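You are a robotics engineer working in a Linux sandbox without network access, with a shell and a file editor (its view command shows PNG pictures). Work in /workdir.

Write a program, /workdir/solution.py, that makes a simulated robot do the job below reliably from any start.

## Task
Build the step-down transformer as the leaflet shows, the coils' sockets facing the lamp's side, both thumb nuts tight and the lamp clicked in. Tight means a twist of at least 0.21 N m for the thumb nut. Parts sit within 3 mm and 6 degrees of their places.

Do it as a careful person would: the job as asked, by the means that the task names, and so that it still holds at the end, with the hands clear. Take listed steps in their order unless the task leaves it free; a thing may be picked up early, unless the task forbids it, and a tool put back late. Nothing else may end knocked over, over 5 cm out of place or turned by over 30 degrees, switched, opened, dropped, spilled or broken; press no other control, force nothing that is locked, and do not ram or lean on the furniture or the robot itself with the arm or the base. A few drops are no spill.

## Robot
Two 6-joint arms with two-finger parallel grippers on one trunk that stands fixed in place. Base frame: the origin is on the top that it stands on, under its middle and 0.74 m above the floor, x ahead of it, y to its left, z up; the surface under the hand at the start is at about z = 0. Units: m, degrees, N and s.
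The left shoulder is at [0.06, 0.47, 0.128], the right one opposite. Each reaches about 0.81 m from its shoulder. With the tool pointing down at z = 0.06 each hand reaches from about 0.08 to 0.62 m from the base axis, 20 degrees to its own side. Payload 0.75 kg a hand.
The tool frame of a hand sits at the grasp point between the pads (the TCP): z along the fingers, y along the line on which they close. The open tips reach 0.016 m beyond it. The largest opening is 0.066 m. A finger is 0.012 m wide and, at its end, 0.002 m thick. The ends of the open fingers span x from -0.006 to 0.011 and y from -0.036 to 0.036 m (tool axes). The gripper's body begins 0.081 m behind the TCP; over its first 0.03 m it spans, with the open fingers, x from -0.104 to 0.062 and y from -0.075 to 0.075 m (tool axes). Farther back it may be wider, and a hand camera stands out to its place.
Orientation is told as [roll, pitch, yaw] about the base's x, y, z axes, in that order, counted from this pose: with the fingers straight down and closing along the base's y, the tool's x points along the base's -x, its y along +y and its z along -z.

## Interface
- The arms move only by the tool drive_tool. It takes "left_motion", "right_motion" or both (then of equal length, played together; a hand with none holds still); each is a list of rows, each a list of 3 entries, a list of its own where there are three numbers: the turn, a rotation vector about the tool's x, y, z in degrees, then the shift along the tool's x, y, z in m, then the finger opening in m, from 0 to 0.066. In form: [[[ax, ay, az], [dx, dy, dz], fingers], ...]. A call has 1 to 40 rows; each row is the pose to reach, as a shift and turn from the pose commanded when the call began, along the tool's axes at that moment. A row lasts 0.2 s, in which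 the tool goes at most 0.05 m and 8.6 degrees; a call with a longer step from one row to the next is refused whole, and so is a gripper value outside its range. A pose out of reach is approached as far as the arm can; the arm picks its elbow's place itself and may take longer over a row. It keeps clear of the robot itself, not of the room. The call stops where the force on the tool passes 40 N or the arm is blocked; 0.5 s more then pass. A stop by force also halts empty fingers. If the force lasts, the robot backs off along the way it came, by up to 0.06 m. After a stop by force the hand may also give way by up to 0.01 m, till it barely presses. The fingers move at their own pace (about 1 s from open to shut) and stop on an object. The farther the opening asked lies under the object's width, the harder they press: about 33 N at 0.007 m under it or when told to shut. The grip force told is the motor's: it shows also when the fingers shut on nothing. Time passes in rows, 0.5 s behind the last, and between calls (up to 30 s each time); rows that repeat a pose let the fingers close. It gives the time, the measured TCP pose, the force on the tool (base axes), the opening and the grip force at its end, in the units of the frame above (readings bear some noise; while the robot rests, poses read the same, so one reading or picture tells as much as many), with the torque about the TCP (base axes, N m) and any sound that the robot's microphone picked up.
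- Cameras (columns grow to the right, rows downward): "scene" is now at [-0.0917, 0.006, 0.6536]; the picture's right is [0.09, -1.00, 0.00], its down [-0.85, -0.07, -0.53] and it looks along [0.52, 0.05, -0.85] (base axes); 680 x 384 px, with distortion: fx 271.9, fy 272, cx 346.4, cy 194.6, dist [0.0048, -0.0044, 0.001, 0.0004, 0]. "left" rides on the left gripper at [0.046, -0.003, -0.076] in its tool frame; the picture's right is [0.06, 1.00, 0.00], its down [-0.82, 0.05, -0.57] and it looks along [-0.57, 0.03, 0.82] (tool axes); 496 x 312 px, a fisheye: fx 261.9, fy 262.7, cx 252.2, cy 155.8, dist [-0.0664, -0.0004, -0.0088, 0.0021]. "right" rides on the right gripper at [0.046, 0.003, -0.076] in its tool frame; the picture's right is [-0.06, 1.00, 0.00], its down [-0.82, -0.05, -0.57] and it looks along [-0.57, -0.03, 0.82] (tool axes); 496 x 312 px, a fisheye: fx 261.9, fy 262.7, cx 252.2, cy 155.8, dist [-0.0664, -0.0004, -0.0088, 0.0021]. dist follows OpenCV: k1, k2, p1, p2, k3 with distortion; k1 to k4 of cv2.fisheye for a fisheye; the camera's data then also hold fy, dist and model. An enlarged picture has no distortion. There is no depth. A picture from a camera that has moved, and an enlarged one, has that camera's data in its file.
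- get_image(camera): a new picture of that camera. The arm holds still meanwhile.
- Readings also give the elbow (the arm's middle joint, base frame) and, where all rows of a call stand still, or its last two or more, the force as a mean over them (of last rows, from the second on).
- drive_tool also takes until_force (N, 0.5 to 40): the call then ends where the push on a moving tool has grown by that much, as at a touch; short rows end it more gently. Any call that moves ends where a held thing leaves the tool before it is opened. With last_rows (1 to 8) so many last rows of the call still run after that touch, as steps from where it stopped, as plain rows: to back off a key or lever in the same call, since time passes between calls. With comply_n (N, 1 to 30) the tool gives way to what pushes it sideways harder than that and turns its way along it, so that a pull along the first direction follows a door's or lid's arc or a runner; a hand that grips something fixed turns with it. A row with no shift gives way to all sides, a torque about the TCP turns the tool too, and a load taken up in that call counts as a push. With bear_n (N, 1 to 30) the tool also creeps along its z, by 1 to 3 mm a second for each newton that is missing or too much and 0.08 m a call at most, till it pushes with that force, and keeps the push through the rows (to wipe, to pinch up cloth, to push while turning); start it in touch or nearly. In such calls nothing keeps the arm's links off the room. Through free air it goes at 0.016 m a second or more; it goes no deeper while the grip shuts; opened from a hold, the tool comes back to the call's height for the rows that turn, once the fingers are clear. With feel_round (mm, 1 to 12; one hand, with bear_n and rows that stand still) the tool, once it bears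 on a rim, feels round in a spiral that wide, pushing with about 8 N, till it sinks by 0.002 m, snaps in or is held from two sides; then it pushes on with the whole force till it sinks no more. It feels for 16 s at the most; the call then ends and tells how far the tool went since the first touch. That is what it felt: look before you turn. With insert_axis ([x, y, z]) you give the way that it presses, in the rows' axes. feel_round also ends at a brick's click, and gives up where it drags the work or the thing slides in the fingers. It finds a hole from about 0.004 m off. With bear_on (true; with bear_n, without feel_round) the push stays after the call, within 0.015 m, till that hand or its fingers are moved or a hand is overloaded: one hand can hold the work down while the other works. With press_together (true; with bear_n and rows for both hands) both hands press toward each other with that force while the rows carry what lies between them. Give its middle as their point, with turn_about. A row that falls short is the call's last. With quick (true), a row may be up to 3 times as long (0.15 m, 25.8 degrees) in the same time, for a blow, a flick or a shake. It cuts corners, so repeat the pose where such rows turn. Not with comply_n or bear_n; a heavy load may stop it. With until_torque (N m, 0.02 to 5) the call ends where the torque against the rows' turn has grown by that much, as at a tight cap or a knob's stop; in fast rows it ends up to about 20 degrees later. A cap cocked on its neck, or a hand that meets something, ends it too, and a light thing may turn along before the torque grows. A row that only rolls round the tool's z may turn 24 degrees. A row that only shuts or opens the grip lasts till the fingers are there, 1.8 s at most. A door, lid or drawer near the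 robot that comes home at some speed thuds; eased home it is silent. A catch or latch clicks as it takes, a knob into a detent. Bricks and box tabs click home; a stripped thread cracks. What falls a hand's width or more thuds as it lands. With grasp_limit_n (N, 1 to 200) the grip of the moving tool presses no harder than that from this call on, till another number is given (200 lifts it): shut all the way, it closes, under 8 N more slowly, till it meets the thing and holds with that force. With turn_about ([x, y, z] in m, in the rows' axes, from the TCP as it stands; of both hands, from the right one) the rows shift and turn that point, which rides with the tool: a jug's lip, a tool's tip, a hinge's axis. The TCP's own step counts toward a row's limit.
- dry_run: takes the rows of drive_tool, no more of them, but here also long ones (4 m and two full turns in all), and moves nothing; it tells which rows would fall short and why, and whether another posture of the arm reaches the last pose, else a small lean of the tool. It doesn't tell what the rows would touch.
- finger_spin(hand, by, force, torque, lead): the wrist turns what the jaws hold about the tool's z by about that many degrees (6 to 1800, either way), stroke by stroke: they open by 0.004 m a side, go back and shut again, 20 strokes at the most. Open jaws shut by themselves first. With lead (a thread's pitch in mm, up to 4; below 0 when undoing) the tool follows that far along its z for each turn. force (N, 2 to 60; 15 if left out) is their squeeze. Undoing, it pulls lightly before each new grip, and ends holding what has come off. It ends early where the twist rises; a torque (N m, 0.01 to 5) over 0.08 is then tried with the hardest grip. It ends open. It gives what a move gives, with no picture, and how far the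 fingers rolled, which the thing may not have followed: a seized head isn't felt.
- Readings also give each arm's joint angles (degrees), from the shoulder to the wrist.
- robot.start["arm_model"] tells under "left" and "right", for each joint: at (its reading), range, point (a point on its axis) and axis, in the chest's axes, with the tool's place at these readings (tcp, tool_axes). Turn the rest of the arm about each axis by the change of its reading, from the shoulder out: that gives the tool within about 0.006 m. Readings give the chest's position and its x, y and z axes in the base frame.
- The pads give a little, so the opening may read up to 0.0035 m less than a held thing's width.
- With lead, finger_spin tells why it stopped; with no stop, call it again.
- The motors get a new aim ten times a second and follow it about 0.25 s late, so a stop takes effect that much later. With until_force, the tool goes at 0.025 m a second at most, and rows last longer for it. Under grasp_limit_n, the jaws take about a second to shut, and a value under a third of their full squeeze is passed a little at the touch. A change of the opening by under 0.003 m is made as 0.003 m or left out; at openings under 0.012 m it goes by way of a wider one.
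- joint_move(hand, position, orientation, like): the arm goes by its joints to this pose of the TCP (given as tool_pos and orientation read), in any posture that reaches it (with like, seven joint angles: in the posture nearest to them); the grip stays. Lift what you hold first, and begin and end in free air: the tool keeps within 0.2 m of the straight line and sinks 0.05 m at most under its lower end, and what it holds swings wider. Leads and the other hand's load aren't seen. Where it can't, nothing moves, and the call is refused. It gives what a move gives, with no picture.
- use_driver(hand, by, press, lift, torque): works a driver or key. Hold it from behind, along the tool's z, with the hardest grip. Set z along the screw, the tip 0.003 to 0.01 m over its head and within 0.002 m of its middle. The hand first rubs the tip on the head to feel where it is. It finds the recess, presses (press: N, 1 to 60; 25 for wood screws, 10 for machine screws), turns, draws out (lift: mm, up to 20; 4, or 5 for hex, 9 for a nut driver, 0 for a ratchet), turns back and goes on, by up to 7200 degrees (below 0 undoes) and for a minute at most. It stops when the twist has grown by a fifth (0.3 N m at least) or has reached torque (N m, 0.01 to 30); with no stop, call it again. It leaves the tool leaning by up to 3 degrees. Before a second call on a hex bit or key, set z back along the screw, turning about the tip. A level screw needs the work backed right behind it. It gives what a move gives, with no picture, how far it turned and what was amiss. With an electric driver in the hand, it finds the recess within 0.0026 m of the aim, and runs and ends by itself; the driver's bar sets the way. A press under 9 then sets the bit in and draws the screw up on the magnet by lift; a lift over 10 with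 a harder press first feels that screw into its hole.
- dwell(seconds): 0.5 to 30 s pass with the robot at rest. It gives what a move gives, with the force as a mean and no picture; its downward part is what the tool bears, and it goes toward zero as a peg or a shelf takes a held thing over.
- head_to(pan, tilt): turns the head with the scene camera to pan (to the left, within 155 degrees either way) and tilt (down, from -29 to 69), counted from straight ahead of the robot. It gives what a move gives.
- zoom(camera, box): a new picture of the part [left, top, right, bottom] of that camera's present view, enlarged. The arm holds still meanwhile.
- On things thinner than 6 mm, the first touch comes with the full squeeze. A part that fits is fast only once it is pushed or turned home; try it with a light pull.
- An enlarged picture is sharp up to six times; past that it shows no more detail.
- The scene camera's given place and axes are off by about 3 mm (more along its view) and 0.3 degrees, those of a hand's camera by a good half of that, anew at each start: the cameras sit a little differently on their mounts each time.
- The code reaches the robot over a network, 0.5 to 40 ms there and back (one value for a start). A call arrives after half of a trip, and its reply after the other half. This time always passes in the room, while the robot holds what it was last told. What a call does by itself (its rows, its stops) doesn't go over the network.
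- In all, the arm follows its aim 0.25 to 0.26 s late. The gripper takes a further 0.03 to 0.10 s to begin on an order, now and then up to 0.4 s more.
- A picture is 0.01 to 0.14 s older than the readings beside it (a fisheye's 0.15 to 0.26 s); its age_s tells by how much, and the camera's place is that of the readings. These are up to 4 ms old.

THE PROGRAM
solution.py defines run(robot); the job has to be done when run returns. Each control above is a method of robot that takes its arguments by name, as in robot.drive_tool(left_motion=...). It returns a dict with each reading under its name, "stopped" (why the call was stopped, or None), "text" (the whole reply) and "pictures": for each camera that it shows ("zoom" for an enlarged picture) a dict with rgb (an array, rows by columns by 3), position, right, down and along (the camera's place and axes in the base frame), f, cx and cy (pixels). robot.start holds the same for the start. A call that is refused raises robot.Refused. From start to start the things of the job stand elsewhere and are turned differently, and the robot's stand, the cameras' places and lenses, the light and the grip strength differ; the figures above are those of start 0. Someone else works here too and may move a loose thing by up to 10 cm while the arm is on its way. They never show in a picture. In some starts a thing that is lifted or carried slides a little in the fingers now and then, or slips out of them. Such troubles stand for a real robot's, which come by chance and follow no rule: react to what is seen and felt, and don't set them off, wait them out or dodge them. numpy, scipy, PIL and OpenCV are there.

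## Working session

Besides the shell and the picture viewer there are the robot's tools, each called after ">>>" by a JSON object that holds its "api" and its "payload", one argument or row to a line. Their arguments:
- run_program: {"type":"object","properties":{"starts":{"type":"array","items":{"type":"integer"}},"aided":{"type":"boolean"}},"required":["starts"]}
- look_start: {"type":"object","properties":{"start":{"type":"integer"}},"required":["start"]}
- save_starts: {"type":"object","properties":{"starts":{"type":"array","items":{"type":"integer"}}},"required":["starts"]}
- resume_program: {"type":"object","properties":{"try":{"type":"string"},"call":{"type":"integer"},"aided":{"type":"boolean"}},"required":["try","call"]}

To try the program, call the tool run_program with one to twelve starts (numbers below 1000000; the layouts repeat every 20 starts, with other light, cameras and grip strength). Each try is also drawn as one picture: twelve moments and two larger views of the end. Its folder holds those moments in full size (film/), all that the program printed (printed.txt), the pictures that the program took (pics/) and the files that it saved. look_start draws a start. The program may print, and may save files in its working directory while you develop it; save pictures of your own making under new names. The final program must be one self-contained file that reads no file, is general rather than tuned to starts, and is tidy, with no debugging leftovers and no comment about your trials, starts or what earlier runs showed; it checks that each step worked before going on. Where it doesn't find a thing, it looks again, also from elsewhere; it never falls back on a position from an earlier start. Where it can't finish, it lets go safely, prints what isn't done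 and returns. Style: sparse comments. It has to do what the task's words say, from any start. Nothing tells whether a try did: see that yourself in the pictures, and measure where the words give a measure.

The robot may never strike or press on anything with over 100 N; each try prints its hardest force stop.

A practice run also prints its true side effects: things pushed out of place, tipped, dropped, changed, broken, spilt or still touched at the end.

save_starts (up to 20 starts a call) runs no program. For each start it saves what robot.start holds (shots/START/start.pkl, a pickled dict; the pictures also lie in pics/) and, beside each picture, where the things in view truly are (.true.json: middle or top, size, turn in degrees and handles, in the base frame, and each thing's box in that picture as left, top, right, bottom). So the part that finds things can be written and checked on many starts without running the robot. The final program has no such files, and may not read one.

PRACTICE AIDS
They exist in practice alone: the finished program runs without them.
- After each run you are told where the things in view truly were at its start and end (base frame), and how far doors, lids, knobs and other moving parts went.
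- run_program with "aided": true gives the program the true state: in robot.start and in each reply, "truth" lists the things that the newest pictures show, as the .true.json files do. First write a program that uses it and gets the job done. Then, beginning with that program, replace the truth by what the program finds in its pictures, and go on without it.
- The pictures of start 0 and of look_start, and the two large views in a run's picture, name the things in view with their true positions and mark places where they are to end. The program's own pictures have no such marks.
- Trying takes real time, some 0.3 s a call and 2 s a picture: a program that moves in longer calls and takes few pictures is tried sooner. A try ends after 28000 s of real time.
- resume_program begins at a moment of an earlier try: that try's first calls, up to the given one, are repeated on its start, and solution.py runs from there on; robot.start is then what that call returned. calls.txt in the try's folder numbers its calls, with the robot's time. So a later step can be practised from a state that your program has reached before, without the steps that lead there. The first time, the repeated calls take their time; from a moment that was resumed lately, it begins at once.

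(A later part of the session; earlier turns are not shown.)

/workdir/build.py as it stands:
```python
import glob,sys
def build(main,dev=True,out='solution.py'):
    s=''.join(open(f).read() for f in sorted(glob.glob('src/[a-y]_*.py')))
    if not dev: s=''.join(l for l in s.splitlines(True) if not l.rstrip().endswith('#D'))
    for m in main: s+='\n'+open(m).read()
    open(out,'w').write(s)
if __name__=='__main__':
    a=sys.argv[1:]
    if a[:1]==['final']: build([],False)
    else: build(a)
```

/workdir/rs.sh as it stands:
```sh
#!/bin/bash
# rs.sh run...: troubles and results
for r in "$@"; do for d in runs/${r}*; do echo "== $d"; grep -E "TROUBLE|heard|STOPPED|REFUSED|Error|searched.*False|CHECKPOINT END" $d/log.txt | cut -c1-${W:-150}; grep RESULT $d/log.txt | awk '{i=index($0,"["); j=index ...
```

>>> {"api": "run_program", "payload": {
  "starts": [60,61,62,63,64,65,66,67,68,69,70,71],
  "aided": true
}}

```text
start 60: the program ran to its end; ended at 647 s after 405 calls; force stops 0; side effects: none; picture: runs/034_start60/film.png
truly, at the start (base frame, m): horseshoe core middle [0.242, 0.32, 0.038], turned -65.0 degrees; red coil middle [0.411, 0.078, 0.025], turned -45.0 degrees; blue coil middle [0.162, -0.15, 0.025], turned -175.0 degrees; core yoke middle [0.217, -0.255, 0.01], turned -143.0 degrees; clamp bar middle [0.068, 0.227, 0.005], turned -21.0 degrees; thumb nut middle [0.367, -0.143, 0.009], turned 169.0 degrees; thumb nut middle [0.093, 0.047, 0.009], turned -72.0 degrees; plug-in lamp middle [0.18, 0.097, 0.014], turned -105.0 degrees; green coil middle [0.37, 0.35, 0.025], turned -82.0 degrees
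truly, at the end (base frame, m): horseshoe core middle [0.31, 0.05, 0.054], turned -90.0 degrees; red coil middle [0.31, 0.085, 0.061], turned -90.0 degrees; blue coil middle [0.311, 0.015, 0.061], turned -90.0 degrees; core yoke middle [0.311, 0.05, 0.102], turned -90.0 degrees; clamp bar middle [0.31, 0.05, 0.117], turned 90.0 degrees; thumb nut middle [0.31, -0.032, 0.131], turned -65.0 degrees; thumb nut middle [0.31, 0.132, 0.131], turned 116.0 degrees; plug-in lamp middle [0.258, -0.01, 0.038], turned 171.0 degrees; green coil middle [0.37, 0.35, 0.025], turned -82.0 degrees
The transformer is built.

start 61: the program ran to its end; ended at 677 s after 437 calls; force stops 0; side effects: none; picture: runs/034_start61/film.png
truly, at the start (base frame, m): horseshoe core middle [0.098, 0.068, 0.038], turned 133.0 degrees; red coil middle [0.296, 0.284, 0.025], turned 140.0 degrees; blue coil middle [0.321, -0.335, 0.025], turned -51.0 degrees; core yoke middle [0.263, -0.107, 0.01], turned -98.0 degrees; clamp bar middle [0.145, 0.25, 0.005], turned 69.0 degrees; thumb nut middle [0.149, -0.101, 0.009], turned -15.0 degrees; thumb nut middle [0.355, -0.19, 0.009], turned 157.0 degrees; plug-in lamp middle [0.429, -0.209, 0.014], turned 128.0 degrees; transformer foot middle [0.295, 0.1, 0.066], turned -90.0 degrees; leaflet middle [0.564, 0.147, 0.133], turned -88.0 degrees; green coil middle [0.37, 0.4, 0.025], turned -82.0 degrees
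truly, at the end (base frame, m): horseshoe core middle [0.31, 0.1, 0.054], turned 90.0 degrees; red coil middle [0.31, 0.135, 0.061], turned -90.0 degrees; blue coil middle [0.31, 0.065, 0.061], turned -90.0 degrees; core yoke middle [0.31, 0.099, 0.102], turned -90.0 degrees; clamp bar middle [0.309, 0.099, 0.117], turned 90.0 degrees; thumb nut middle [0.31, 0.182, 0.131], turned -178.0 degrees; thumb nut middle [0.31, 0.018, 0.131], turned 50.0 degrees; plug-in lamp middle [0.258, 0.04, 0.038], turned -180.0 degrees; green coil middle [0.37, 0.4, 0.025], turned -82.0 degrees
The transformer is built.

start 62: the program ran to its end; ended at 713 s after 460 calls; force stops 0; side effects: none; picture: runs/034_start62/film.png
truly, at the start (base frame, m): horseshoe core middle [0.197, 0.008, 0.038], turned 30.0 degrees; red coil middle [0.473, 0.052, 0.025], turned -28.0 degrees; blue coil middle [0.178, -0.174, 0.025], turned 16.0 degrees; core yoke middle [0.609, -0.289, 0.01], turned 125.0 degrees; clamp bar middle [0.298, 0.25, 0.005], turned 97.0 degrees; thumb nut middle [0.282, -0.199, 0.009], turned -47.0 degrees; thumb nut middle [0.094, -0.195, 0.009], turned 146.0 degrees; plug-in lamp middle [0.197, -0.088, 0.014], turned 94.0 degrees; transformer foot middle [0.345, -0.05, 0.066], turned -90.0 degrees; green coil middle [0.42, 0.25, 0.025], turned -82.0 degrees; leaflet middle [0.633, 0.0, 0.133], turned -89.0 degrees
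truly, at the end (base frame, m): horseshoe core middle [0.359, -0.05, 0.054], turned -90.0 degrees; red coil middle [0.36, -0.015, 0.061], turned -90.0 degrees; blue coil middle [0.36, -0.085, 0.061], turned -90.0 degrees; core yoke middle [0.361, -0.051, 0.102], turned 89.0 degrees; clamp bar middle [0.36, -0.05, 0.117], turned 90.0 degrees; thumb nut middle [0.36, -0.132, 0.131], turned 46.0 degrees; thumb nut middle [0.36, 0.032, 0.131], turned 4.0 degrees; plug-in lamp middle [0.308, -0.11, 0.038], turned -171.0 degrees; green coil middle [0.42, 0.25, 0.025], turned -82.0 degrees
The transformer is built.

start 63: the program ran to its end; ended at 696 s after 449 calls; force stops 0; side effects: none; picture: runs/034_start63/film.png
truly, at the start (base frame, m): horseshoe core middle [0.319, 0.232, 0.038], turned -174.0 degrees; red coil middle [0.123, 0.332, 0.025], turned -158.0 degrees; blue coil middle [0.231, -0.153, 0.025], turned 152.0 degrees; core yoke middle [0.451, 0.139, 0.01], turned 117.0 degrees; clamp bar middle [0.11, 0.155, 0.005], turned 45.0 degrees; thumb nut middle [0.376, -0.171, 0.009], turned 48.0 degrees; thumb nut middle [0.371, -0.302, 0.009], turned 10.0 degrees; plug-in lamp middle [0.402, -0.11, 0.014], turned -39.0 degrees; transformer foot middle [0.345, 0.05, 0.066], turned -90.0 degrees; green coil middle [0.42, 0.35, 0.025], turned -82.0 degrees; leaflet middle [0.615, 0.116, 0.133], turned -90.0 degrees
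truly, at the end (base frame, m): horseshoe core middle [0.36, 0.049, 0.054], turned 90.0 degrees; red coil middle [0.36, 0.084, 0.061], turned -90.0 degrees; blue coil middle [0.361, 0.014, 0.061], turned -90.0 degrees; core yoke middle [0.36, 0.051, 0.102], turned -90.0 degrees; clamp bar middle [0.359, 0.05, 0.117], turned 90.0 degrees; thumb nut middle [0.36, 0.132, 0.131], turned 178.0 degrees; thumb nut middle [0.36, -0.032, 0.131], turned 51.0 degrees; plug-in lamp middle [0.308, -0.01, 0.038], turned -169.0 degrees; green coil middle [0.42, 0.35, 0.025], turned -82.0 degrees
The transformer is built.

start 64: the program ran to its end; ended at 728 s after 453 calls; force stops 0; side effects: none; picture: runs/034_start64/film.png
truly, at the start (base frame, m): horseshoe core middle [0.397, 0.157, 0.038], turned 69.0 degrees; red coil middle [0.486, -0.017, 0.025], turned 77.0 degrees; blue coil middle [0.342, -0.275, 0.025], turned -130.0 degrees; core yoke middle [0.261, -0.409, 0.01], turned 89.0 degrees; clamp bar middle [0.243, 0.189, 0.005], turned 41.0 degrees; thumb nut middle [0.396, -0.435, 0.009], turned 136.0 degrees; thumb nut middle [0.199, -0.29, 0.009], turned 28.0 degrees; plug-in lamp middle [0.263, -0.204, 0.014], turned 166.0 degrees; transformer foot middle [0.345, -0.05, 0.066], turned -90.0 degrees; green coil middle [0.42, 0.25, 0.025], turned -82.0 degrees; leaflet middle [0.629, -0.091, 0.133], turned -91.0 degrees
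truly, at the end (base frame, m): horseshoe core middle [0.36, -0.05, 0.054], turned -90.0 degrees; red coil middle [0.36, -0.015, 0.061], turned -90.0 degrees; blue coil middle [0.36, -0.085, 0.061], turned -90.0 degrees; core yoke middle [0.361, -0.05, 0.102], turned -90.0 degrees; clamp bar middle [0.361, -0.05, 0.117], turned 90.0 degrees; thumb nut middle [0.36, -0.132, 0.131], turned 85.0 degrees; thumb nut middle [0.36, 0.032, 0.131], turned -57.0 degrees; plug-in lamp middle [0.308, -0.11, 0.038], turned -169.0 degrees; green coil middle [0.42, 0.25, 0.025], turned -82.0 degrees
The transformer is built.

start 65: the program ran to its end; ended at 654 s after 407 calls; force stops 0; side effects: none; picture: runs/034_start65/film.png
truly, at the start (base frame, m): horseshoe core middle [0.333, 0.218, 0.038], turned 27.0 degrees; red coil middle [0.422, -0.038, 0.025], turned -49.0 degrees; blue coil middle [0.116, -0.211, 0.025], turned -48.0 degrees; core yoke middle [0.334, -0.277, 0.01], turned 165.0 degrees; clamp bar middle [0.025, 0.181, 0.005], turned 35.0 degrees; thumb nut middle [0.438, -0.201, 0.009], turned -112.0 degrees; thumb nut middle [0.315, -0.2, 0.009], turned 138.0 degrees; plug-in lamp middle [0.184, -0.037, 0.014], turned -136.0 degrees; transformer foot middle [0.295, 0.0, 0.066], turned -90.0 degrees; green coil middle [0.37, 0.3, 0.025], turned -82.0 degrees; leaflet middle [0.579, 0.013, 0.133], turned -90.0 degrees
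truly, at the end (base frame, m): horseshoe core middle [0.31, 0.0, 0.054], turned -90.0 degrees; red coil middle [0.311, 0.035, 0.061], turned -90.0 degrees; blue coil middle [0.31, -0.035, 0.061], turned -90.0 degrees; core yoke middle [0.31, -0.001, 0.102], turned -90.0 degrees; clamp bar middle [0.311, -0.001, 0.117], turned 90.0 degrees; thumb nut middle [0.31, -0.082, 0.131], turned 3.0 degrees; thumb nut middle [0.31, 0.082, 0.131], turned 38.0 degrees; plug-in lamp middle [0.258, -0.06, 0.038], turned -172.0 degrees; green coil middle [0.37, 0.3, 0.025], turned -82.0 degrees
The transformer is built.

start 66: the program ran to its end; ended at 723 s after 447 calls; force stops 0; side effects: none; picture: runs/034_start66/film.png
truly, at the start (base frame, m): horseshoe core middle [0.068, 0.193, 0.038], turned -67.0 degrees; red coil middle [-0.024, 0.127, 0.025], turned -1.0 degrees; blue coil middle [0.243, -0.262, 0.025], turned -14.0 degrees; core yoke middle [0.071, -0.186, 0.01], turned 126.0 degrees; clamp bar middle [0.244, 0.103, 0.005], turned -86.0 degrees; thumb nut middle [0.139, -0.285, 0.009], turned 151.0 degrees; thumb nut middle [0.365, -0.252, 0.009], turned -82.0 degrees; plug-in lamp middle [0.062, -0.312, 0.014], turned -146.0 degrees; leaflet middle [0.429, 0.005, 0.133], turned -92.0 degrees; transformer foot middle [0.145, 0.0, 0.066], turned -90.0 degrees; green coil middle [0.22, 0.3, 0.025], turned -82.0 degrees
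truly, at the end (base frame, m): horseshoe core middle [0.16, 0.0, 0.054], turned -90.0 degrees; red coil middle [0.161, 0.035, 0.061], turned -90.0 degrees; blue coil middle [0.161, -0.035, 0.061], turned -90.0 degrees; core yoke middle [0.161, 0.0, 0.102], turned -90.0 degrees; clamp bar middle [0.161, 0.0, 0.117], turned -90.0 degrees; thumb nut middle [0.16, -0.082, 0.131], turned -96.0 degrees; thumb nut middle [0.16, 0.082, 0.131], turned 26.0 degrees; plug-in lamp middle [0.108, -0.06, 0.038], turned -157.0 degrees; green coil middle [0.22, 0.3, 0.025], turned -82.0 degrees
The transformer is built.

start 67: the program ran to its end; ended at 734 s after 455 calls; force stops 0; side effects: none; picture: runs/034_start67/film.png
truly, at the start (base frame, m): horseshoe core middle [0.415, 0.069, 0.038], turned -151.0 degrees; red coil middle [0.172, 0.077, 0.025], turned 165.0 degrees; blue coil middle [0.385, -0.342, 0.025], turned -40.0 degrees; core yoke middle [0.136, -0.029, 0.01], turned -169.0 degrees; clamp bar middle [0.182, 0.264, 0.005], turned -46.0 degrees; thumb nut middle [0.535, -0.206, 0.009], turned -110.0 degrees; thumb nut middle [0.37, -0.188, 0.009], turned -13.0 degrees; plug-in lamp middle [0.258, -0.174, 0.014], turned 62.0 degrees; transformer foot middle [0.295, 0.05, 0.066], turned -90.0 degrees; leaflet middle [0.578, 0.096, 0.133], turned -91.0 degrees; green coil middle [0.37, 0.35, 0.025], turned -82.0 degrees
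truly, at the end (base frame, m): horseshoe core middle [0.31, 0.05, 0.054], turned 90.0 degrees; red coil middle [0.311, 0.085, 0.061], turned -90.0 degrees; blue coil middle [0.311, 0.015, 0.061], turned -90.0 degrees; core yoke middle [0.31, 0.05, 0.102], turned -90.0 degrees; clamp bar middle [0.31, 0.049, 0.117], turned -90.0 degrees; thumb nut middle [0.31, -0.032, 0.131], turned -167.0 degrees; thumb nut middle [0.31, 0.132, 0.131], turned -108.0 degrees; plug-in lamp middle [0.258, -0.01, 0.038], turned 161.0 degrees; green coil middle [0.37, 0.35, 0.025], turned -82.0 degrees
The transformer is built.

start 68: the program ran to its end; ended at 742 s after 492 calls; force stops 0; side effects: none; picture: runs/034_start68/film.png
truly, at the start (base frame, m): horseshoe core middle [0.333, 0.294, 0.038], turned -66.0 degrees; red coil middle [0.449, 0.212, 0.025], turned -111.0 degrees; blue coil middle [0.201, -0.314, 0.025], turned -133.0 degrees; core yoke middle [0.119, -0.037, 0.01], turned -143.0 degrees; clamp bar middle [0.141, 0.28, 0.005], turned 87.0 degrees; thumb nut middle [0.462, -0.053, 0.009], turned -26.0 degrees; thumb nut middle [0.365, -0.259, 0.009], turned -76.0 degrees; plug-in lamp middle [0.452, 0.057, 0.014], turned -105.0 degrees; green coil middle [0.42, 0.35, 0.025], turned -82.0 degrees; transformer foot middle [0.345, 0.05, 0.066], turned -90.0 degrees; leaflet middle [0.621, 0.052, 0.133], turned -90.0 degrees
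truly, at the end (base frame, m): horseshoe core middle [0.36, 0.05, 0.054], turned -90.0 degrees; red coil middle [0.361, 0.085, 0.061], turned -90.0 degrees; blue coil middle [0.361, 0.015, 0.061], turned -90.0 degrees; core yoke middle [0.36, 0.05, 0.102], turned 90.0 degrees; clamp bar middle [0.361, 0.049, 0.117], turned -90.0 degrees; thumb nut middle [0.36, 0.132, 0.131], turned -150.0 degrees; thumb nut middle [0.36, -0.032, 0.131], turned 49.0 degrees; plug-in lamp middle [0.308, -0.01, 0.038], turned 167.0 degrees; green coil middle [0.42, 0.35, 0.025], turned -82.0 degrees
The transformer is built.

start 69: the program ran to its end; ended at 653 s after 406 calls; force stops 0; side effects: none; picture: runs/034_start69/film.png
truly, at the start (base frame, m): horseshoe core middle [0.303, 0.217, 0.038], turned -155.0 degrees; red coil middle [0.125, 0.165, 0.025], turned 43.0 degrees; blue coil middle [0.162, -0.105, 0.025], turned 22.0 degrees; core yoke middle [0.256, -0.167, 0.01], turned -27.0 degrees; clamp bar middle [0.187, 0.325, 0.005], turned -171.0 degrees; thumb nut middle [0.264, -0.349, 0.009], turned 176.0 degrees; thumb nut middle [0.426, -0.101, 0.009], turned -126.0 degrees; plug-in lamp middle [0.525, -0.201, 0.014], turned -111.0 degrees; transformer foot middle [0.295, 0.05, 0.066], turned -90.0 degrees; green coil middle [0.37, 0.35, 0.025], turned -82.0 degrees; leaflet middle [0.556, 0.165, 0.133], turned -90.0 degrees
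truly, at the end (base frame, m): horseshoe core middle [0.31, 0.049, 0.054], turned 90.0 degrees; red coil middle [0.31, 0.084, 0.061], turned -90.0 degrees; blue coil middle [0.31, 0.014, 0.061], turned -90.0 degrees; core yoke middle [0.309, 0.05, 0.102], turned -90.0 degrees; clamp bar middle [0.31, 0.05, 0.117], turned -90.0 degrees; thumb nut middle [0.31, -0.032, 0.131], turned -27.0 degrees; thumb nut middle [0.31, 0.132, 0.131], turned -99.0 degrees; plug-in lamp middle [0.258, -0.01, 0.038], turned 173.0 degrees; green coil middle [0.37, 0.35, 0.025], turned -82.0 degrees
The transformer is built.

start 70: the program ran to its end; ended at 677 s after 414 calls; force stops 0; side effects: none; picture: runs/034_start70/film.png
truly, at the start (base frame, m): horseshoe core middle [0.145, 0.073, 0.038], turned -87.0 degrees; red coil middle [0.291, 0.264, 0.025], turned 123.0 degrees; blue coil middle [0.141, -0.068, 0.025], turned 97.0 degrees; core yoke middle [0.36, 0.12, 0.01], turned 58.0 degrees; clamp bar middle [0.046, 0.247, 0.005], turned 77.0 degrees; thumb nut middle [0.228, -0.269, 0.009], turned 124.0 degrees; thumb nut middle [0.395, -0.218, 0.009], turned 71.0 degrees; plug-in lamp middle [0.262, -0.157, 0.014], turned -127.0 degrees; green coil middle [0.32, 0.35, 0.025], turned -82.0 degrees; leaflet middle [0.529, 0.068, 0.133], turned -90.0 degrees; transformer foot middle [0.245, 0.05, 0.066], turned -90.0 degrees
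truly, at the end (base frame, m): horseshoe core middle [0.26, 0.049, 0.054], turned -90.0 degrees; red coil middle [0.261, 0.084, 0.061], turned -90.0 degrees; blue coil middle [0.261, 0.014, 0.061], turned -90.0 degrees; core yoke middle [0.26, 0.05, 0.102], turned -90.0 degrees; clamp bar middle [0.26, 0.05, 0.117], turned 90.0 degrees; thumb nut middle [0.26, -0.032, 0.131], turned -106.0 degrees; thumb nut middle [0.26, 0.132, 0.131], turned 114.0 degrees; plug-in lamp middle [0.208, -0.01, 0.038], turned -95.0 degrees; green coil middle [0.32, 0.35, 0.025], turned -82.0 degrees
The transformer is built.

start 71: the program ran to its end; ended at 697 s after 432 calls; force stops 0; side effects: none; picture: runs/034_start71/film.png
truly, at the start (base frame, m): horseshoe core middle [0.214, 0.06, 0.038], turned -160.0 degrees; red coil middle [0.387, 0.231, 0.025], turned 98.0 degrees; blue coil middle [0.164, -0.077, 0.025], turned 146.0 degrees; core yoke middle [0.398, -0.276, 0.01], turned 16.0 degrees; clamp bar middle [0.1, 0.273, 0.005], turned -134.0 degrees; thumb nut middle [0.444, -0.082, 0.009], turned -160.0 degrees; thumb nut middle [0.163, -0.166, 0.009], turned 96.0 degrees; plug-in lamp middle [0.381, -0.101, 0.014], turned -16.0 degrees; transformer foot middle [0.345, 0.05, 0.066], turned -90.0 degrees; green coil middle [0.42, 0.35, 0.025], turned -82.0 degrees; leaflet middle [0.628, 0.012, 0.133], turned -88.0 degrees
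truly, at the end (base frame, m): horseshoe core middle [0.36, 0.05, 0.054], turned 90.0 degrees; red coil middle [0.36, 0.085, 0.061], turned -90.0 degrees; blue coil middle [0.36, 0.015, 0.061], turned -90.0 degrees; core yoke middle [0.36, 0.049, 0.102], turned 90.0 degrees; clamp bar middle [0.36, 0.05, 0.117], turned 90.0 degrees; thumb nut middle [0.36, 0.132, 0.131], turned 138.0 degrees; thumb nut middle [0.36, -0.032, 0.131], turned 79.0 degrees; plug-in lamp middle [0.308, -0.01, 0.038], turned -7.0 degrees; green coil middle [0.42, 0.35, 0.025], turned -82.0 degrees
The transformer is built.
```

```bash
cd /workdir; ./rs.sh 034 | grep -v "CHECKPOINT END" | cut -c1-330
```

```text
== runs/034_start60
398 TEXT drive_tool heard: snap
core:0.85(0.5 0.3 -0.5) red:0.77(0.7 0.1 0) blue:0.71(-0.2 0.4 -0.3) yoke:0.78(0 0.6 0.3) clamp:0.86(-0.1 -0.5 0.6) left:0.69(0.1 0.1 -0.6) right:0.66(0.4 -0.5 0.4) lamp:0.45(-0.6 -0.2 -1.6) 
== runs/034_start61
202 TROUBLE the clamp bar is not where it was
430 TEXT drive_tool heard: snap
core:0.87(-0.1 -0.3 -0.5) red:0.78(0.7 0 -0.5) blue:0.79(-0.5 -0.1 -0.4) yoke:0.90(1.1 0.5 0.2) clamp:0.87(1.2 -0.7 0.2) left:0.70(0.1 0 -0.4) right:0.69(0.2 0.5 -0.5) lamp:0.79(0 -0.2 0.9) 
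== runs/034_start62
153 STOPPED drive_tool stopped in row 5 (right hand): the held thing left the tool; the commanded pose is now the measured one
153 TROUBLE the right arm was stopped: stopped in row 5 (right hand): the held thing left the tool; the commanded pose is now the measured one
164 TROUBLE the yoke is not where it was
453 TEXT drive_tool heard: snap
core:0.92(0.4 -0.5 -0.5) red:0.82(0.8 -0.1 -0.3) blue:0.74(-0.6 -0.2 -0.4) yoke:0.81(1.1 0.7 0.3) clamp:0.84(-0.1 0.3 0.3) left:0.76(-0.3 0.8 -1) right:0.77(0.3 0.3 -0.3) lamp:0.81(0.2 -0.1 0.5) 
== runs/034_start63
90 TROUBLE the red coil is not where it was
135 STOPPED drive_tool stopped in row 4 (right hand): the held thing left the tool; the commanded pose is now the measured one
135 TROUBLE the right arm was stopped: stopped in row 4 (right hand): the held thing left the tool; the commanded pose is now the measured one
183 STOPPED drive_tool stopped in row 4 (left hand): the held thing left the tool; the commanded pose is now the measured one
183 TROUBLE the left arm was stopped: stopped in row 4 (left hand): the held thing left the tool; the commanded pose is now the measured one
442 TEXT drive_tool heard: snap
core:0.89(0 0.2 -0.5) red:0.75(1 0.2 -0.5) blue:0.78(0.8 0.7 -0.4) yoke:0.78(-1.3 -0.1 0) clamp:0.86(-0.4 -1.4 0.4) left:0.71(-0.1 0.1 -0.5) right:0.72(-0.2 -0.1 -0.8) lamp:0.76(0.1 -0.1 0.8) 
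== runs/034_start64
207 STOPPED drive_tool stopped in row 5 (left hand): the held thing left the tool; the commanded pose is now the measured one
207 TROUBLE the left arm was stopped: stopped in row 5 (left hand): the held thing left the tool; the commanded pose is now the measured one
446 TEXT drive_tool heard: snap
core:0.83(0.4 0.6 -0.6) red:0.83(-0.1 0.3 -0.3) blue:0.75(-0.4 0.1 0) yoke:0.84(-0.5 0.5 0.2) clamp:0.89(-0.3 0.4 0.1) left:0.75(-0.1 0 -0.5) right:0.68(-0.3 -0.3 -0.3) lamp:0.80(0.1 -0.3 1) 
== runs/034_start65
400 TEXT drive_tool heard: snap
core:0.87(0.5 0.2 -0.5) red:0.81(0 0.6 -0.3) blue:0.78(-0.1 -0.3 0) yoke:0.86(0.8 0.8 -1) clamp:0.91(0.6 -0.2 0.9) left:0.69(0.1 -0.1 -0.4) right:0.74(0.4 0.2 -0.1) lamp:0.79(0 -0.3 1.2) 
== runs/034_start66
439 TEXT drive_tool heard: snap
core:0.86(0.5 0.2 -0.5) red:0.89(0.5 0.9 -0.1) blue:0.78(-0.6 0.8 -0.4) yoke:0.89(0 -0.3 1.7) clamp:0.86(-0.2 0.7 0.1) left:0.65(0.4 -0.2 -1.6) right:0.70(0.1 -0.8 0) lamp:0.80(0 0 0) 
== runs/034_start67
448 TEXT drive_tool heard: snap
core:0.86(-0.2 0.4 -0.5) red:0.83(-0.1 0.4 -0.1) blue:0.75(-1.1 0.9 -0.3) yoke:0.83(-0.1 -0.4 -0.5) clamp:0.89(1 -0.9 0.9) left:0.71(-0.1 0 -0.5) right:0.73(0.2 -0.5 -0.1) lamp:0.80(-0.1 -0.2 0.6) 
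== runs/034_start68
92 TROUBLE the red coil is not where it was
106 STOPPED drive_tool stopped in row 5 (left hand): the held thing left the tool; the commanded pose is now the measured one
106 TROUBLE the left arm was stopped: stopped in row 5 (left hand): the held thing left the tool; the commanded pose is now the measured one
235 searched lamp 0.00 False (([452 57 14] -105.00 90))
261 searched lamp 0.00 False (([452 57 14] -105.00 90))
353 searched lamp 0.00 False (([452 57 14] -105.00 90))
432 searched lamp 0.00 False (([452 57 14] -105.00 90))
485 TEXT drive_tool heard: snap
core:0.89(0.5 -0.3 -0.5) red:0.80(1.2 0.5 -0.4) blue:0.83(-0.7 0.5 -0.4) yoke:0.86(0.1 0 0.4) clamp:0.90(1.1 0.1 0.5) left:0.75(-0.1 0 -0.5) right:0.71(0.4 -0.5 0) lamp:0.79(0 -0.1 0.6) 
== runs/034_start69
399 TEXT drive_tool heard: snap
core:0.86(0.5 0.5 -0.6) red:0.77(0.6 -0.3 -0.2) blue:0.76(0.2 0 -0.2) yoke:0.84(-0.4 -0.5 -0.2) clamp:0.88(0.2 0.1 0.6) left:0.67(-0.2 0.7 -0.9) right:0.71(0.4 0.6 -0.3) lamp:0.84(-0.1 -0.2 1.1) 
== runs/034_start70
406 TEXT drive_tool heard: snap
core:0.86(-0.3 -0.2 -0.5) red:0.78(1.2 0.7 -0.4) blue:0.72(0.2 0.5 -0.1) yoke:0.87(-0.2 -0.1 -0.2) clamp:0.89(-0.1 0 0.2) left:0.72(-0.1 0.6 -1.1) right:0.71(0.4 -0.1 -0.1) lamp:0.81(0 -0.2 0.6) 
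== runs/034_start71
394 TROUBLE the lamp is not where it was
425 TEXT drive_tool heard: snap
core:0.86(-0.2 -0.2 -0.5) red:0.80(0.1 0 -0.1) blue:0.70(0.3 -0.6 0) yoke:0.81(0.7 0.6 0.1) clamp:0.83(-0.2 0.5 0.3) left:0.72(-0.1 0.1 -0.5) right:0.76(0.3 0.1 -0.1) lamp:0.79(0 -0.3 1.7) 
```

View /workdir/runs/034_start68/film.png

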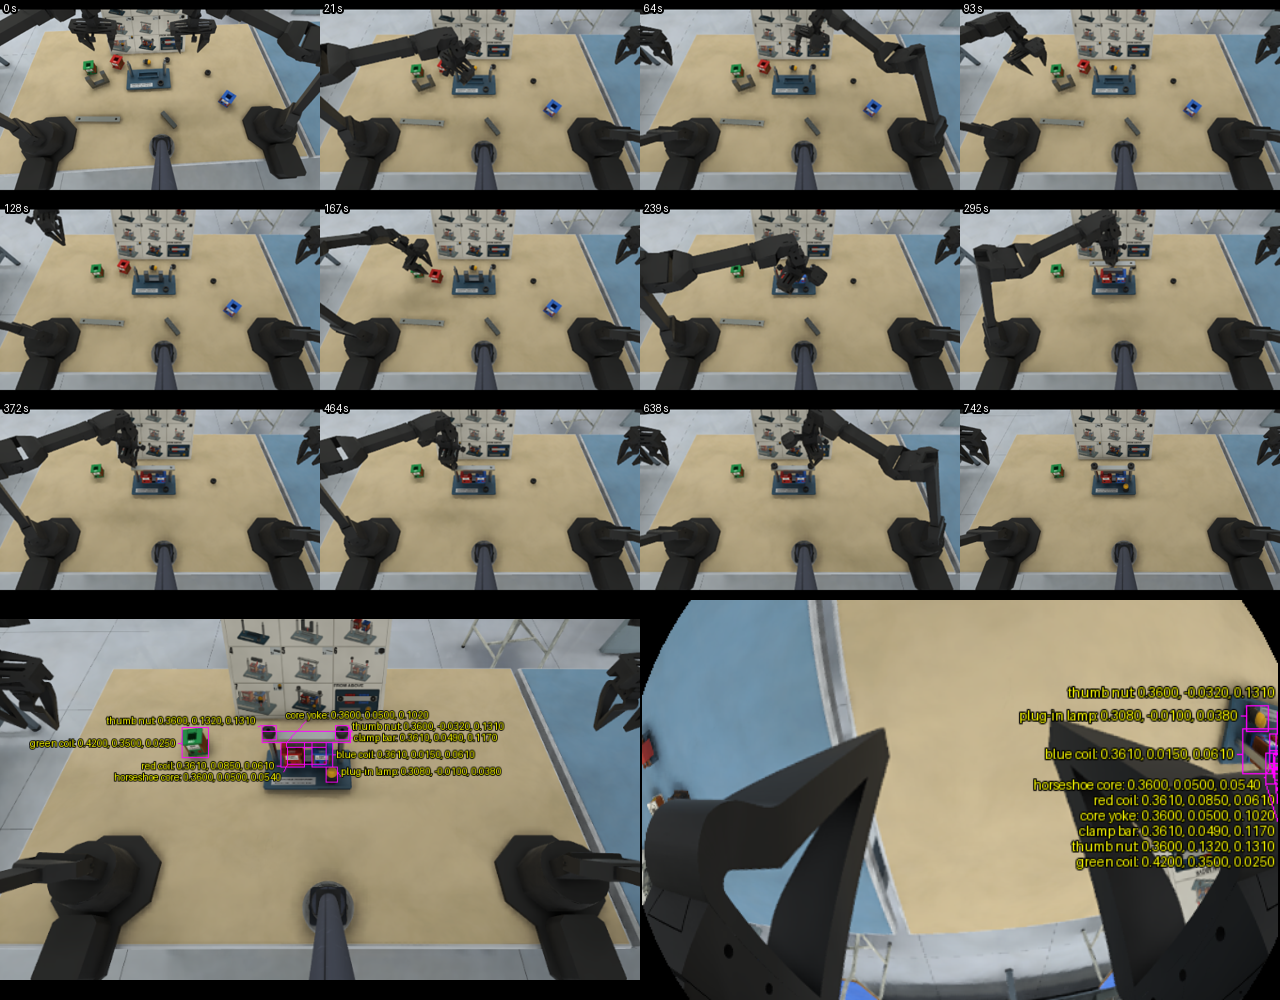

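```bash
cd /workdir && python3 build.py z_dev.py e13.py && tail -15 solution.py | cut -c1-120
```

```text
_run=run; _pick=pick
def pick(world, move):
    _pick(world, move)
    part, arm = move.part, move.arm
    if part.name in DEV['todo']:
        DEV['todo'].remove(part.name); rng=DEV['rng']
        for _ in range(300):
            T = nudge(arm.tool(), np.r_[rng.normal(0,.01,2), rng.uniform(.05,.09), rng.normal(0, 25*DEG, 3)])
            q = arm.solve(T)
            if strain(q) < 1 and min(clearance(arm,q,OPEN,around(world,arm),(part,arm.grip))) > 0.015: break
        travel(world, arm, q); arm.open(OPEN); arm.shut(); raise Trouble('test drop')
def run(robot):
    DEV['strict']=9; DEV['todo']=[n for n,_,_ in STEPS]; DEV['rng']=np.random.default_rng(int(np.asarray(robot.start['pi
    try: _run(robot)
    except Exception: note(traceback.format_exc()); print('CRASH')
```

>>> {"api": "run_program", "payload": {
  "starts": [72,73,74,75,76,77,78,79],
  "aided": true
}}

```text
start 72: the program ran to its end; ended at 1133 s after 722 calls; force stops 0; side effects: none; picture: runs/035_start72/film.png
truly, at the start (base frame, m): horseshoe core middle [0.278, 0.245, 0.038], turned 60.0 degrees; red coil middle [0.41, 0.149, 0.025], turned 116.0 degrees; blue coil middle [0.195, -0.092, 0.025], turned -30.0 degrees; core yoke middle [0.296, -0.236, 0.01], turned -23.0 degrees; clamp bar middle [0.149, 0.15, 0.005], turned 80.0 degrees; thumb nut middle [0.434, -0.232, 0.009], turned -18.0 degrees; thumb nut middle [0.377, -0.234, 0.009], turned -87.0 degrees; plug-in lamp middle [0.244, 0.078, 0.014], turned -132.0 degrees; green coil middle [0.42, 0.25, 0.025], turned -82.0 degrees; transformer foot middle [0.345, -0.05, 0.066], turned -90.0 degrees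; leaflet middle [0.606, -0.063, 0.133], turned -87.0 degrees
truly, at the end (base frame, m): horseshoe core middle [0.36, -0.05, 0.054], turned 90.0 degrees; red coil middle [0.36, -0.015, 0.061], turned -90.0 degrees; blue coil middle [0.361, -0.085, 0.061], turned -90.0 degrees; core yoke middle [0.36, -0.05, 0.102], turned -90.0 degrees; clamp bar middle [0.36, -0.05, 0.117], turned 90.0 degrees; thumb nut middle [0.36, 0.032, 0.131], turned -78.0 degrees; thumb nut middle [0.36, -0.132, 0.131], turned -107.0 degrees; plug-in lamp middle [0.308, -0.11, 0.038], turned 172.0 degrees; green coil middle [0.42, 0.25, 0.025], turned -82.0 degrees
The transformer is built.

start 73: the program ran to its end; ended at 931 s after 606 calls; force stops 0; side effects: none; picture: runs/035_start73/film.png
truly, at the start (base frame, m): horseshoe core middle [0.301, 0.26, 0.038], turned -43.0 degrees; red coil middle [0.415, -0.069, 0.025], turned 114.0 degrees; blue coil middle [0.438, -0.227, 0.025], turned -125.0 degrees; core yoke middle [0.256, -0.135, 0.01], turned 41.0 degrees; clamp bar middle [0.171, 0.281, 0.005], turned 57.0 degrees; thumb nut middle [0.083, -0.027, 0.009], turned 143.0 degrees; thumb nut middle [0.24, -0.345, 0.009], turned -77.0 degrees; plug-in lamp middle [0.168, 0.139, 0.014], turned -147.0 degrees; transformer foot middle [0.295, 0.05, 0.066], turned -90.0 degrees; leaflet middle [0.576, 0.064, 0.133], turned -91.0 degrees; green coil middle [0.37, 0.35, 0.025], turned -82.0 degrees
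truly, at the end (base frame, m): horseshoe core middle [0.31, 0.05, 0.054], turned 90.0 degrees; red coil middle [0.31, 0.085, 0.061], turned -90.0 degrees; blue coil middle [0.311, 0.015, 0.061], turned -90.0 degrees; core yoke middle [0.31, 0.051, 0.102], turned 91.0 degrees; clamp bar middle [0.31, 0.049, 0.117], turned -90.0 degrees; thumb nut middle [0.31, 0.132, 0.131], turned 16.0 degrees; thumb nut middle [0.31, -0.032, 0.131], turned -39.0 degrees; plug-in lamp middle [0.258, -0.01, 0.038], turned -73.0 degrees; green coil middle [0.37, 0.35, 0.025], turned -82.0 degrees
The transformer is built.

start 74: the program ran to its end; ended at 1141 s after 729 calls; force stops 0; side effects: none; picture: runs/035_start74/film.png
truly, at the start (base frame, m): horseshoe core middle [0.22, -0.01, 0.038], turned -52.0 degrees; red coil middle [0.355, 0.13, 0.025], turned 24.0 degrees; blue coil middle [0.473, -0.158, 0.025], turned 96.0 degrees; core yoke middle [0.412, -0.326, 0.01], turned 138.0 degrees; clamp bar middle [0.233, 0.259, 0.005], turned 114.0 degrees; thumb nut middle [0.263, -0.241, 0.009], turned -175.0 degrees; thumb nut middle [0.494, -0.374, 0.009], turned -66.0 degrees; plug-in lamp middle [0.209, -0.132, 0.014], turned 139.0 degrees; transformer foot middle [0.345, -0.05, 0.066], turned -90.0 degrees; green coil middle [0.42, 0.25, 0.025], turned -82.0 degrees; leaflet middle [0.616, -0.013, 0.133], turned -90.0 degrees
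truly, at the end (base frame, m): horseshoe core middle [0.36, -0.05, 0.054], turned -90.0 degrees; red coil middle [0.361, -0.015, 0.061], turned -90.0 degrees; blue coil middle [0.361, -0.085, 0.061], turned -90.0 degrees; core yoke middle [0.361, -0.05, 0.102], turned 89.0 degrees; clamp bar middle [0.36, -0.051, 0.117], turned -90.0 degrees; thumb nut middle [0.36, 0.032, 0.131], turned 86.0 degrees; thumb nut middle [0.36, -0.132, 0.131], turned -88.0 degrees; plug-in lamp middle [0.308, -0.11, 0.038], turned 46.0 degrees; green coil middle [0.42, 0.25, 0.025], turned -82.0 degrees
The transformer is built.

start 75: the program ran to its end; ended at 1106 s after 698 calls; force stops 0; side effects: none; picture: runs/035_start75/film.png
truly, at the start (base frame, m): horseshoe core middle [0.407, 0.087, 0.038], turned 91.0 degrees; red coil middle [0.369, 0.225, 0.025], turned 97.0 degrees; blue coil middle [0.355, -0.251, 0.025], turned -119.0 degrees; core yoke middle [0.262, -0.325, 0.01], turned 90.0 degrees; clamp bar middle [0.209, 0.272, 0.005], turned -137.0 degrees; thumb nut middle [0.274, -0.215, 0.009], turned 16.0 degrees; thumb nut middle [0.161, -0.117, 0.009], turned 170.0 degrees; plug-in lamp middle [0.146, 0.027, 0.014], turned 5.0 degrees; transformer foot middle [0.295, 0.0, 0.066], turned -90.0 degrees; green coil middle [0.37, 0.3, 0.025], turned -82.0 degrees; leaflet middle [0.572, 0.053, 0.133], turned -92.0 degrees
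truly, at the end (base frame, m): horseshoe core middle [0.31, 0.0, 0.054], turned -90.0 degrees; red coil middle [0.31, 0.035, 0.061], turned -90.0 degrees; blue coil middle [0.31, -0.035, 0.061], turned -90.0 degrees; core yoke middle [0.31, 0.0, 0.102], turned -90.0 degrees; clamp bar middle [0.31, 0.0, 0.117], turned 90.0 degrees; thumb nut middle [0.31, -0.082, 0.131], turned 95.0 degrees; thumb nut middle [0.31, 0.082, 0.131], turned 136.0 degrees; plug-in lamp middle [0.258, -0.06, 0.038], turned -83.0 degrees; green coil middle [0.37, 0.301, 0.025], turned -83.0 degrees
The transformer is built.

start 76: the program ran to its end; ended at 1189 s after 750 calls; force stops 0; side effects: none; picture: runs/035_start76/film.png
truly, at the start (base frame, m): horseshoe core middle [0.294, 0.31, 0.038], turned -166.0 degrees; red coil middle [0.424, 0.249, 0.025], turned -104.0 degrees; blue coil middle [0.392, -0.16, 0.025], turned 120.0 degrees; core yoke middle [0.091, 0.071, 0.01], turned -85.0 degrees; clamp bar middle [0.087, 0.292, 0.005], turned -157.0 degrees; thumb nut middle [0.311, -0.122, 0.009], turned 120.0 degrees; thumb nut middle [0.326, -0.328, 0.009], turned 168.0 degrees; plug-in lamp middle [0.161, 0.039, 0.014], turned 101.0 degrees; transformer foot middle [0.295, 0.1, 0.066], turned -90.0 degrees; green coil middle [0.37, 0.4, 0.025], turned -82.0 degrees; leaflet middle [0.577, 0.108, 0.133], turned -91.0 degrees
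truly, at the end (base frame, m): horseshoe core middle [0.31, 0.1, 0.054], turned 90.0 degrees; red coil middle [0.311, 0.135, 0.061], turned -90.0 degrees; blue coil middle [0.311, 0.065, 0.061], turned -90.0 degrees; core yoke middle [0.31, 0.099, 0.102], turned 90.0 degrees; clamp bar middle [0.31, 0.099, 0.117], turned 90.0 degrees; thumb nut middle [0.31, 0.182, 0.131], turned -136.0 degrees; thumb nut middle [0.31, 0.018, 0.131], turned -61.0 degrees; plug-in lamp middle [0.258, 0.04, 0.038], turned -124.0 degrees; green coil middle [0.37, 0.4, 0.025], turned -82.0 degrees
The transformer is built.

start 77: the program ran to its end; ended at 1041 s after 676 calls; force stops 0; side effects: none; picture: runs/035_start77/film.png
truly, at the start (base frame, m): horseshoe core middle [0.09, 0.073, 0.038], turned 169.0 degrees; red coil middle [0.439, 0.121, 0.025], turned 159.0 degrees; blue coil middle [0.132, -0.182, 0.025], turned -172.0 degrees; core yoke middle [0.167, -0.336, 0.01], turned 17.0 degrees; clamp bar middle [0.258, 0.285, 0.005], turned 140.0 degrees; thumb nut middle [0.367, -0.23, 0.009], turned -107.0 degrees; thumb nut middle [0.371, -0.294, 0.009], turned 161.0 degrees; plug-in lamp middle [0.314, -0.332, 0.014], turned -109.0 degrees; green coil middle [0.42, 0.25, 0.025], turned -82.0 degrees; transformer foot middle [0.345, -0.05, 0.066], turned -90.0 degrees; leaflet middle [0.62, -0.024, 0.133], turned -93.0 degrees
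truly, at the end (base frame, m): horseshoe core middle [0.36, -0.05, 0.054], turned 90.0 degrees; red coil middle [0.36, -0.015, 0.061], turned -90.0 degrees; blue coil middle [0.361, -0.085, 0.061], turned -90.0 degrees; core yoke middle [0.361, -0.05, 0.102], turned 90.0 degrees; clamp bar middle [0.36, -0.051, 0.117], turned 90.0 degrees; thumb nut middle [0.36, 0.032, 0.131], turned -48.0 degrees; thumb nut middle [0.36, -0.132, 0.131], turned 140.0 degrees; plug-in lamp middle [0.308, -0.11, 0.038], turned -33.0 degrees; green coil middle [0.42, 0.25, 0.025], turned -82.0 degrees
The transformer is built.

start 78: the program ran to its end; ended at 935 s after 615 calls; force stops 0; side effects: none; picture: runs/035_start78/film.png
truly, at the start (base frame, m): horseshoe core middle [0.105, 0.062, 0.038], turned -83.0 degrees; red coil middle [0.449, 0.202, 0.025], turned -94.0 degrees; blue coil middle [0.185, -0.1, 0.025], turned 71.0 degrees; core yoke middle [0.387, -0.132, 0.01], turned 114.0 degrees; clamp bar middle [0.224, 0.282, 0.005], turned -38.0 degrees; thumb nut middle [0.283, -0.362, 0.009], turned -165.0 degrees; thumb nut middle [0.487, -0.235, 0.009], turned 115.0 degrees; plug-in lamp middle [0.18, 0.092, 0.014], turned -145.0 degrees; transformer foot middle [0.345, 0.05, 0.066], turned -90.0 degrees; green coil middle [0.42, 0.35, 0.025], turned -82.0 degrees; leaflet middle [0.614, 0.063, 0.133], turned -91.0 degrees
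truly, at the end (base frame, m): horseshoe core middle [0.36, 0.05, 0.054], turned 90.0 degrees; red coil middle [0.361, 0.085, 0.061], turned -90.0 degrees; blue coil middle [0.361, 0.015, 0.061], turned -90.0 degrees; core yoke middle [0.36, 0.05, 0.102], turned 90.0 degrees; clamp bar middle [0.36, 0.05, 0.117], turned 90.0 degrees; thumb nut middle [0.36, -0.032, 0.131], turned -160.0 degrees; thumb nut middle [0.36, 0.132, 0.131], turned 170.0 degrees; plug-in lamp middle [0.308, -0.01, 0.038], turned 99.0 degrees; green coil middle [0.42, 0.35, 0.025], turned -82.0 degrees
The transformer is built.

start 79: the program ran to its end; ended at 642 s after 439 calls; force stops 0; side effects: none; picture: runs/035_start79/film.png
truly, at the start (base frame, m): horseshoe core middle [0.46, 0.089, 0.038], turned 55.0 degrees; red coil middle [0.363, 0.228, 0.025], turned 34.0 degrees; blue coil middle [0.149, -0.118, 0.025], turned -175.0 degrees; core yoke middle [0.479, -0.258, 0.01], turned -61.0 degrees; clamp bar middle [0.242, 0.286, 0.005], turned -92.0 degrees; thumb nut middle [0.403, -0.277, 0.009], turned 165.0 degrees; thumb nut middle [0.311, -0.16, 0.009], turned -19.0 degrees; plug-in lamp middle [0.22, -0.047, 0.014], turned -116.0 degrees; green coil middle [0.42, 0.35, 0.025], turned -82.0 degrees; transformer foot middle [0.345, 0.05, 0.066], turned -90.0 degrees; leaflet middle [0.611, 0.076, 0.133], turned -90.0 degrees
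truly, at the end (base frame, m): horseshoe core middle [0.36, 0.049, 0.054], turned -90.0 degrees; red coil middle [0.361, 0.084, 0.061], turned -90.0 degrees; blue coil middle [0.361, 0.014, 0.061], turned -90.0 degrees; core yoke middle [0.36, 0.049, 0.102], turned -90.0 degrees; clamp bar middle [0.36, 0.049, 0.117], turned 90.0 degrees; thumb nut middle [0.403, -0.277, 0.009], turned 165.0 degrees; thumb nut middle [0.043, -0.355, 0.015], turned -139.0 degrees; plug-in lamp middle [0.22, -0.047, 0.014], turned -116.0 degrees; green coil middle [0.422, 0.348, 0.025], turned -80.0 degrees
Stopped: no hand can bring the left thumb nut to its place.
Not done: left thumb nut, right thumb nut, lamp.
```

```bash
cd /workdir; W=140 ./rs.sh 035 | grep -v "CHECKPOINT END" | grep -v "test drop" | grep -v "heard: snap" | grep -v "^core:" | cut -c1-200; tail -30 runs/035_start79/log.txt | cut -c1-200
```

```text
== runs/035_start72
68 TEXT drive_tool heard: thud
136 TROUBLE the red coil is not where it was
144 searched red coil 0.00 False (([479 134 25] 79.00 90))
533 TEXT drive_tool heard: thud
671 TEXT drive_tool heard: thud
== runs/035_start73
80 TROUBLE the core is not where it was
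96 STOPPED drive_tool stopped in row 4 (left hand): the held thing left the tool; the commanded pose is now the measured one
96 TROUBLE the left arm was stopped: stopped in row 4 (left hand): the held thing left the tool; the commanded pose is now the measured one
214 TEXT drive_tool heard: thud
284 TEXT drive_tool heard: thud
== runs/035_start74
110 TROUBLE the red coil is not where it was
555 TEXT drive_tool heard: thud
== runs/035_start75
67 TEXT drive_tool heard: thud
147 TROUBLE the red coil lies another way round
210 TEXT drive_tool heard: thud
661 TEXT drive_tool heard: thud
== runs/035_start76
69 TEXT drive_tool heard: thud
242 TROUBLE the blue coil is not where it was
281 TROUBLE the blue coil is another way round in the fingers
335 TEXT drive_tool heard: thud
405 TEXT drive_tool heard: thud
416 TROUBLE the left arm was stopped: out of reach
428 TROUBLE the left arm was stopped: out of reach
== runs/035_start77
129 TROUBLE the red coil lies another way round
639 TROUBLE the lamp is not where it was
== runs/035_start78
229 TROUBLE the yoke is not where it was
345 TEXT drive_tool heard: thud
457 TEXT drive_tool heard: thud
== runs/035_start79
139 TEXT drive_tool heard: thud
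209 TEXT drive_tool heard: thud
401 TROUBLE no hand can bring the left thumb nut to its place
413 TROUBLE no hand can bring the left thumb nut to its place
423 TROUBLE no hand can bring the left thumb nut to its place
427 TROUBLE no hand can bring the left thumb nut to its place
439 TROUBLE no hand can bring the left thumb nut to its place
427 raise no hand can bring the left thumb nut to its place
427 TROUBLE no hand can bring the left thumb nut to its place
427 CHECKPOINT trouble t=615 real=487
428 check foot (0.87 779.59) [0 0 0] ()
430 confirm left thumb nut 0.67 [0 0.1 0 0 0 0.4] (([403 -277 9] 165.00 0) ([43 -355 15] -139.00 90))
431 seed left thumb nut [44.1 -348 9] 0.62
432 seed left thumb nut [732.9 476.3 9] 0.62
433 seed left thumb nut [731.3 -343.5 9] 0.62
433 searched left thumb nut 0.62 [42.5 -350.2 28.2 -1 0 0] (([403 -277 9] 165.00 0) ([43 -355 15] -139.00 90))
433 route 0 0.00 25.00 25.00
437 seed left thumb nut [44.1 -350.8 9] 0.62
437 hunted left thumb nut 0.62 [42.5 -350.2 28.2 -1 0 0] (([403 -277 9] 165.00 0) ([43 -355 15] -139.00 90))
437 route 0 0.00 25.00 25.00
439 raise no hand can bring the left thumb nut to its place
439 TROUBLE no hand can bring the left thumb nut to its place
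439 CHECKPOINT trouble t=642 real=509
439 FAILED Traceback (most recent call last):
  File "solution.py", line 2121, in run
    build(world)
    ~~~~~^^^^^^^
  File "solution.py", line 2114, in build
    build_in(world, world.things[name], shift(*np.array(place) * MM), way)
    ~~~~~~~~^^^^^^^^^^^^^^^^^^^^^^^^^^^^^^^^^^^^^^^^^^^^^^^^^^^^^^^^^^^^^^
  File "solution.py", line 2088, in build_in
    move = plan(world, part, world.foot.T @ seat, allowed)
  File "solution.py", line 1623, in plan
    raise Trouble(f'no hand can bring the {part.name} to its place')
<run_path>.Trouble: no hand can bring the left thumb nut to its place

439 CHECKPOINT END t=642 real=509
```

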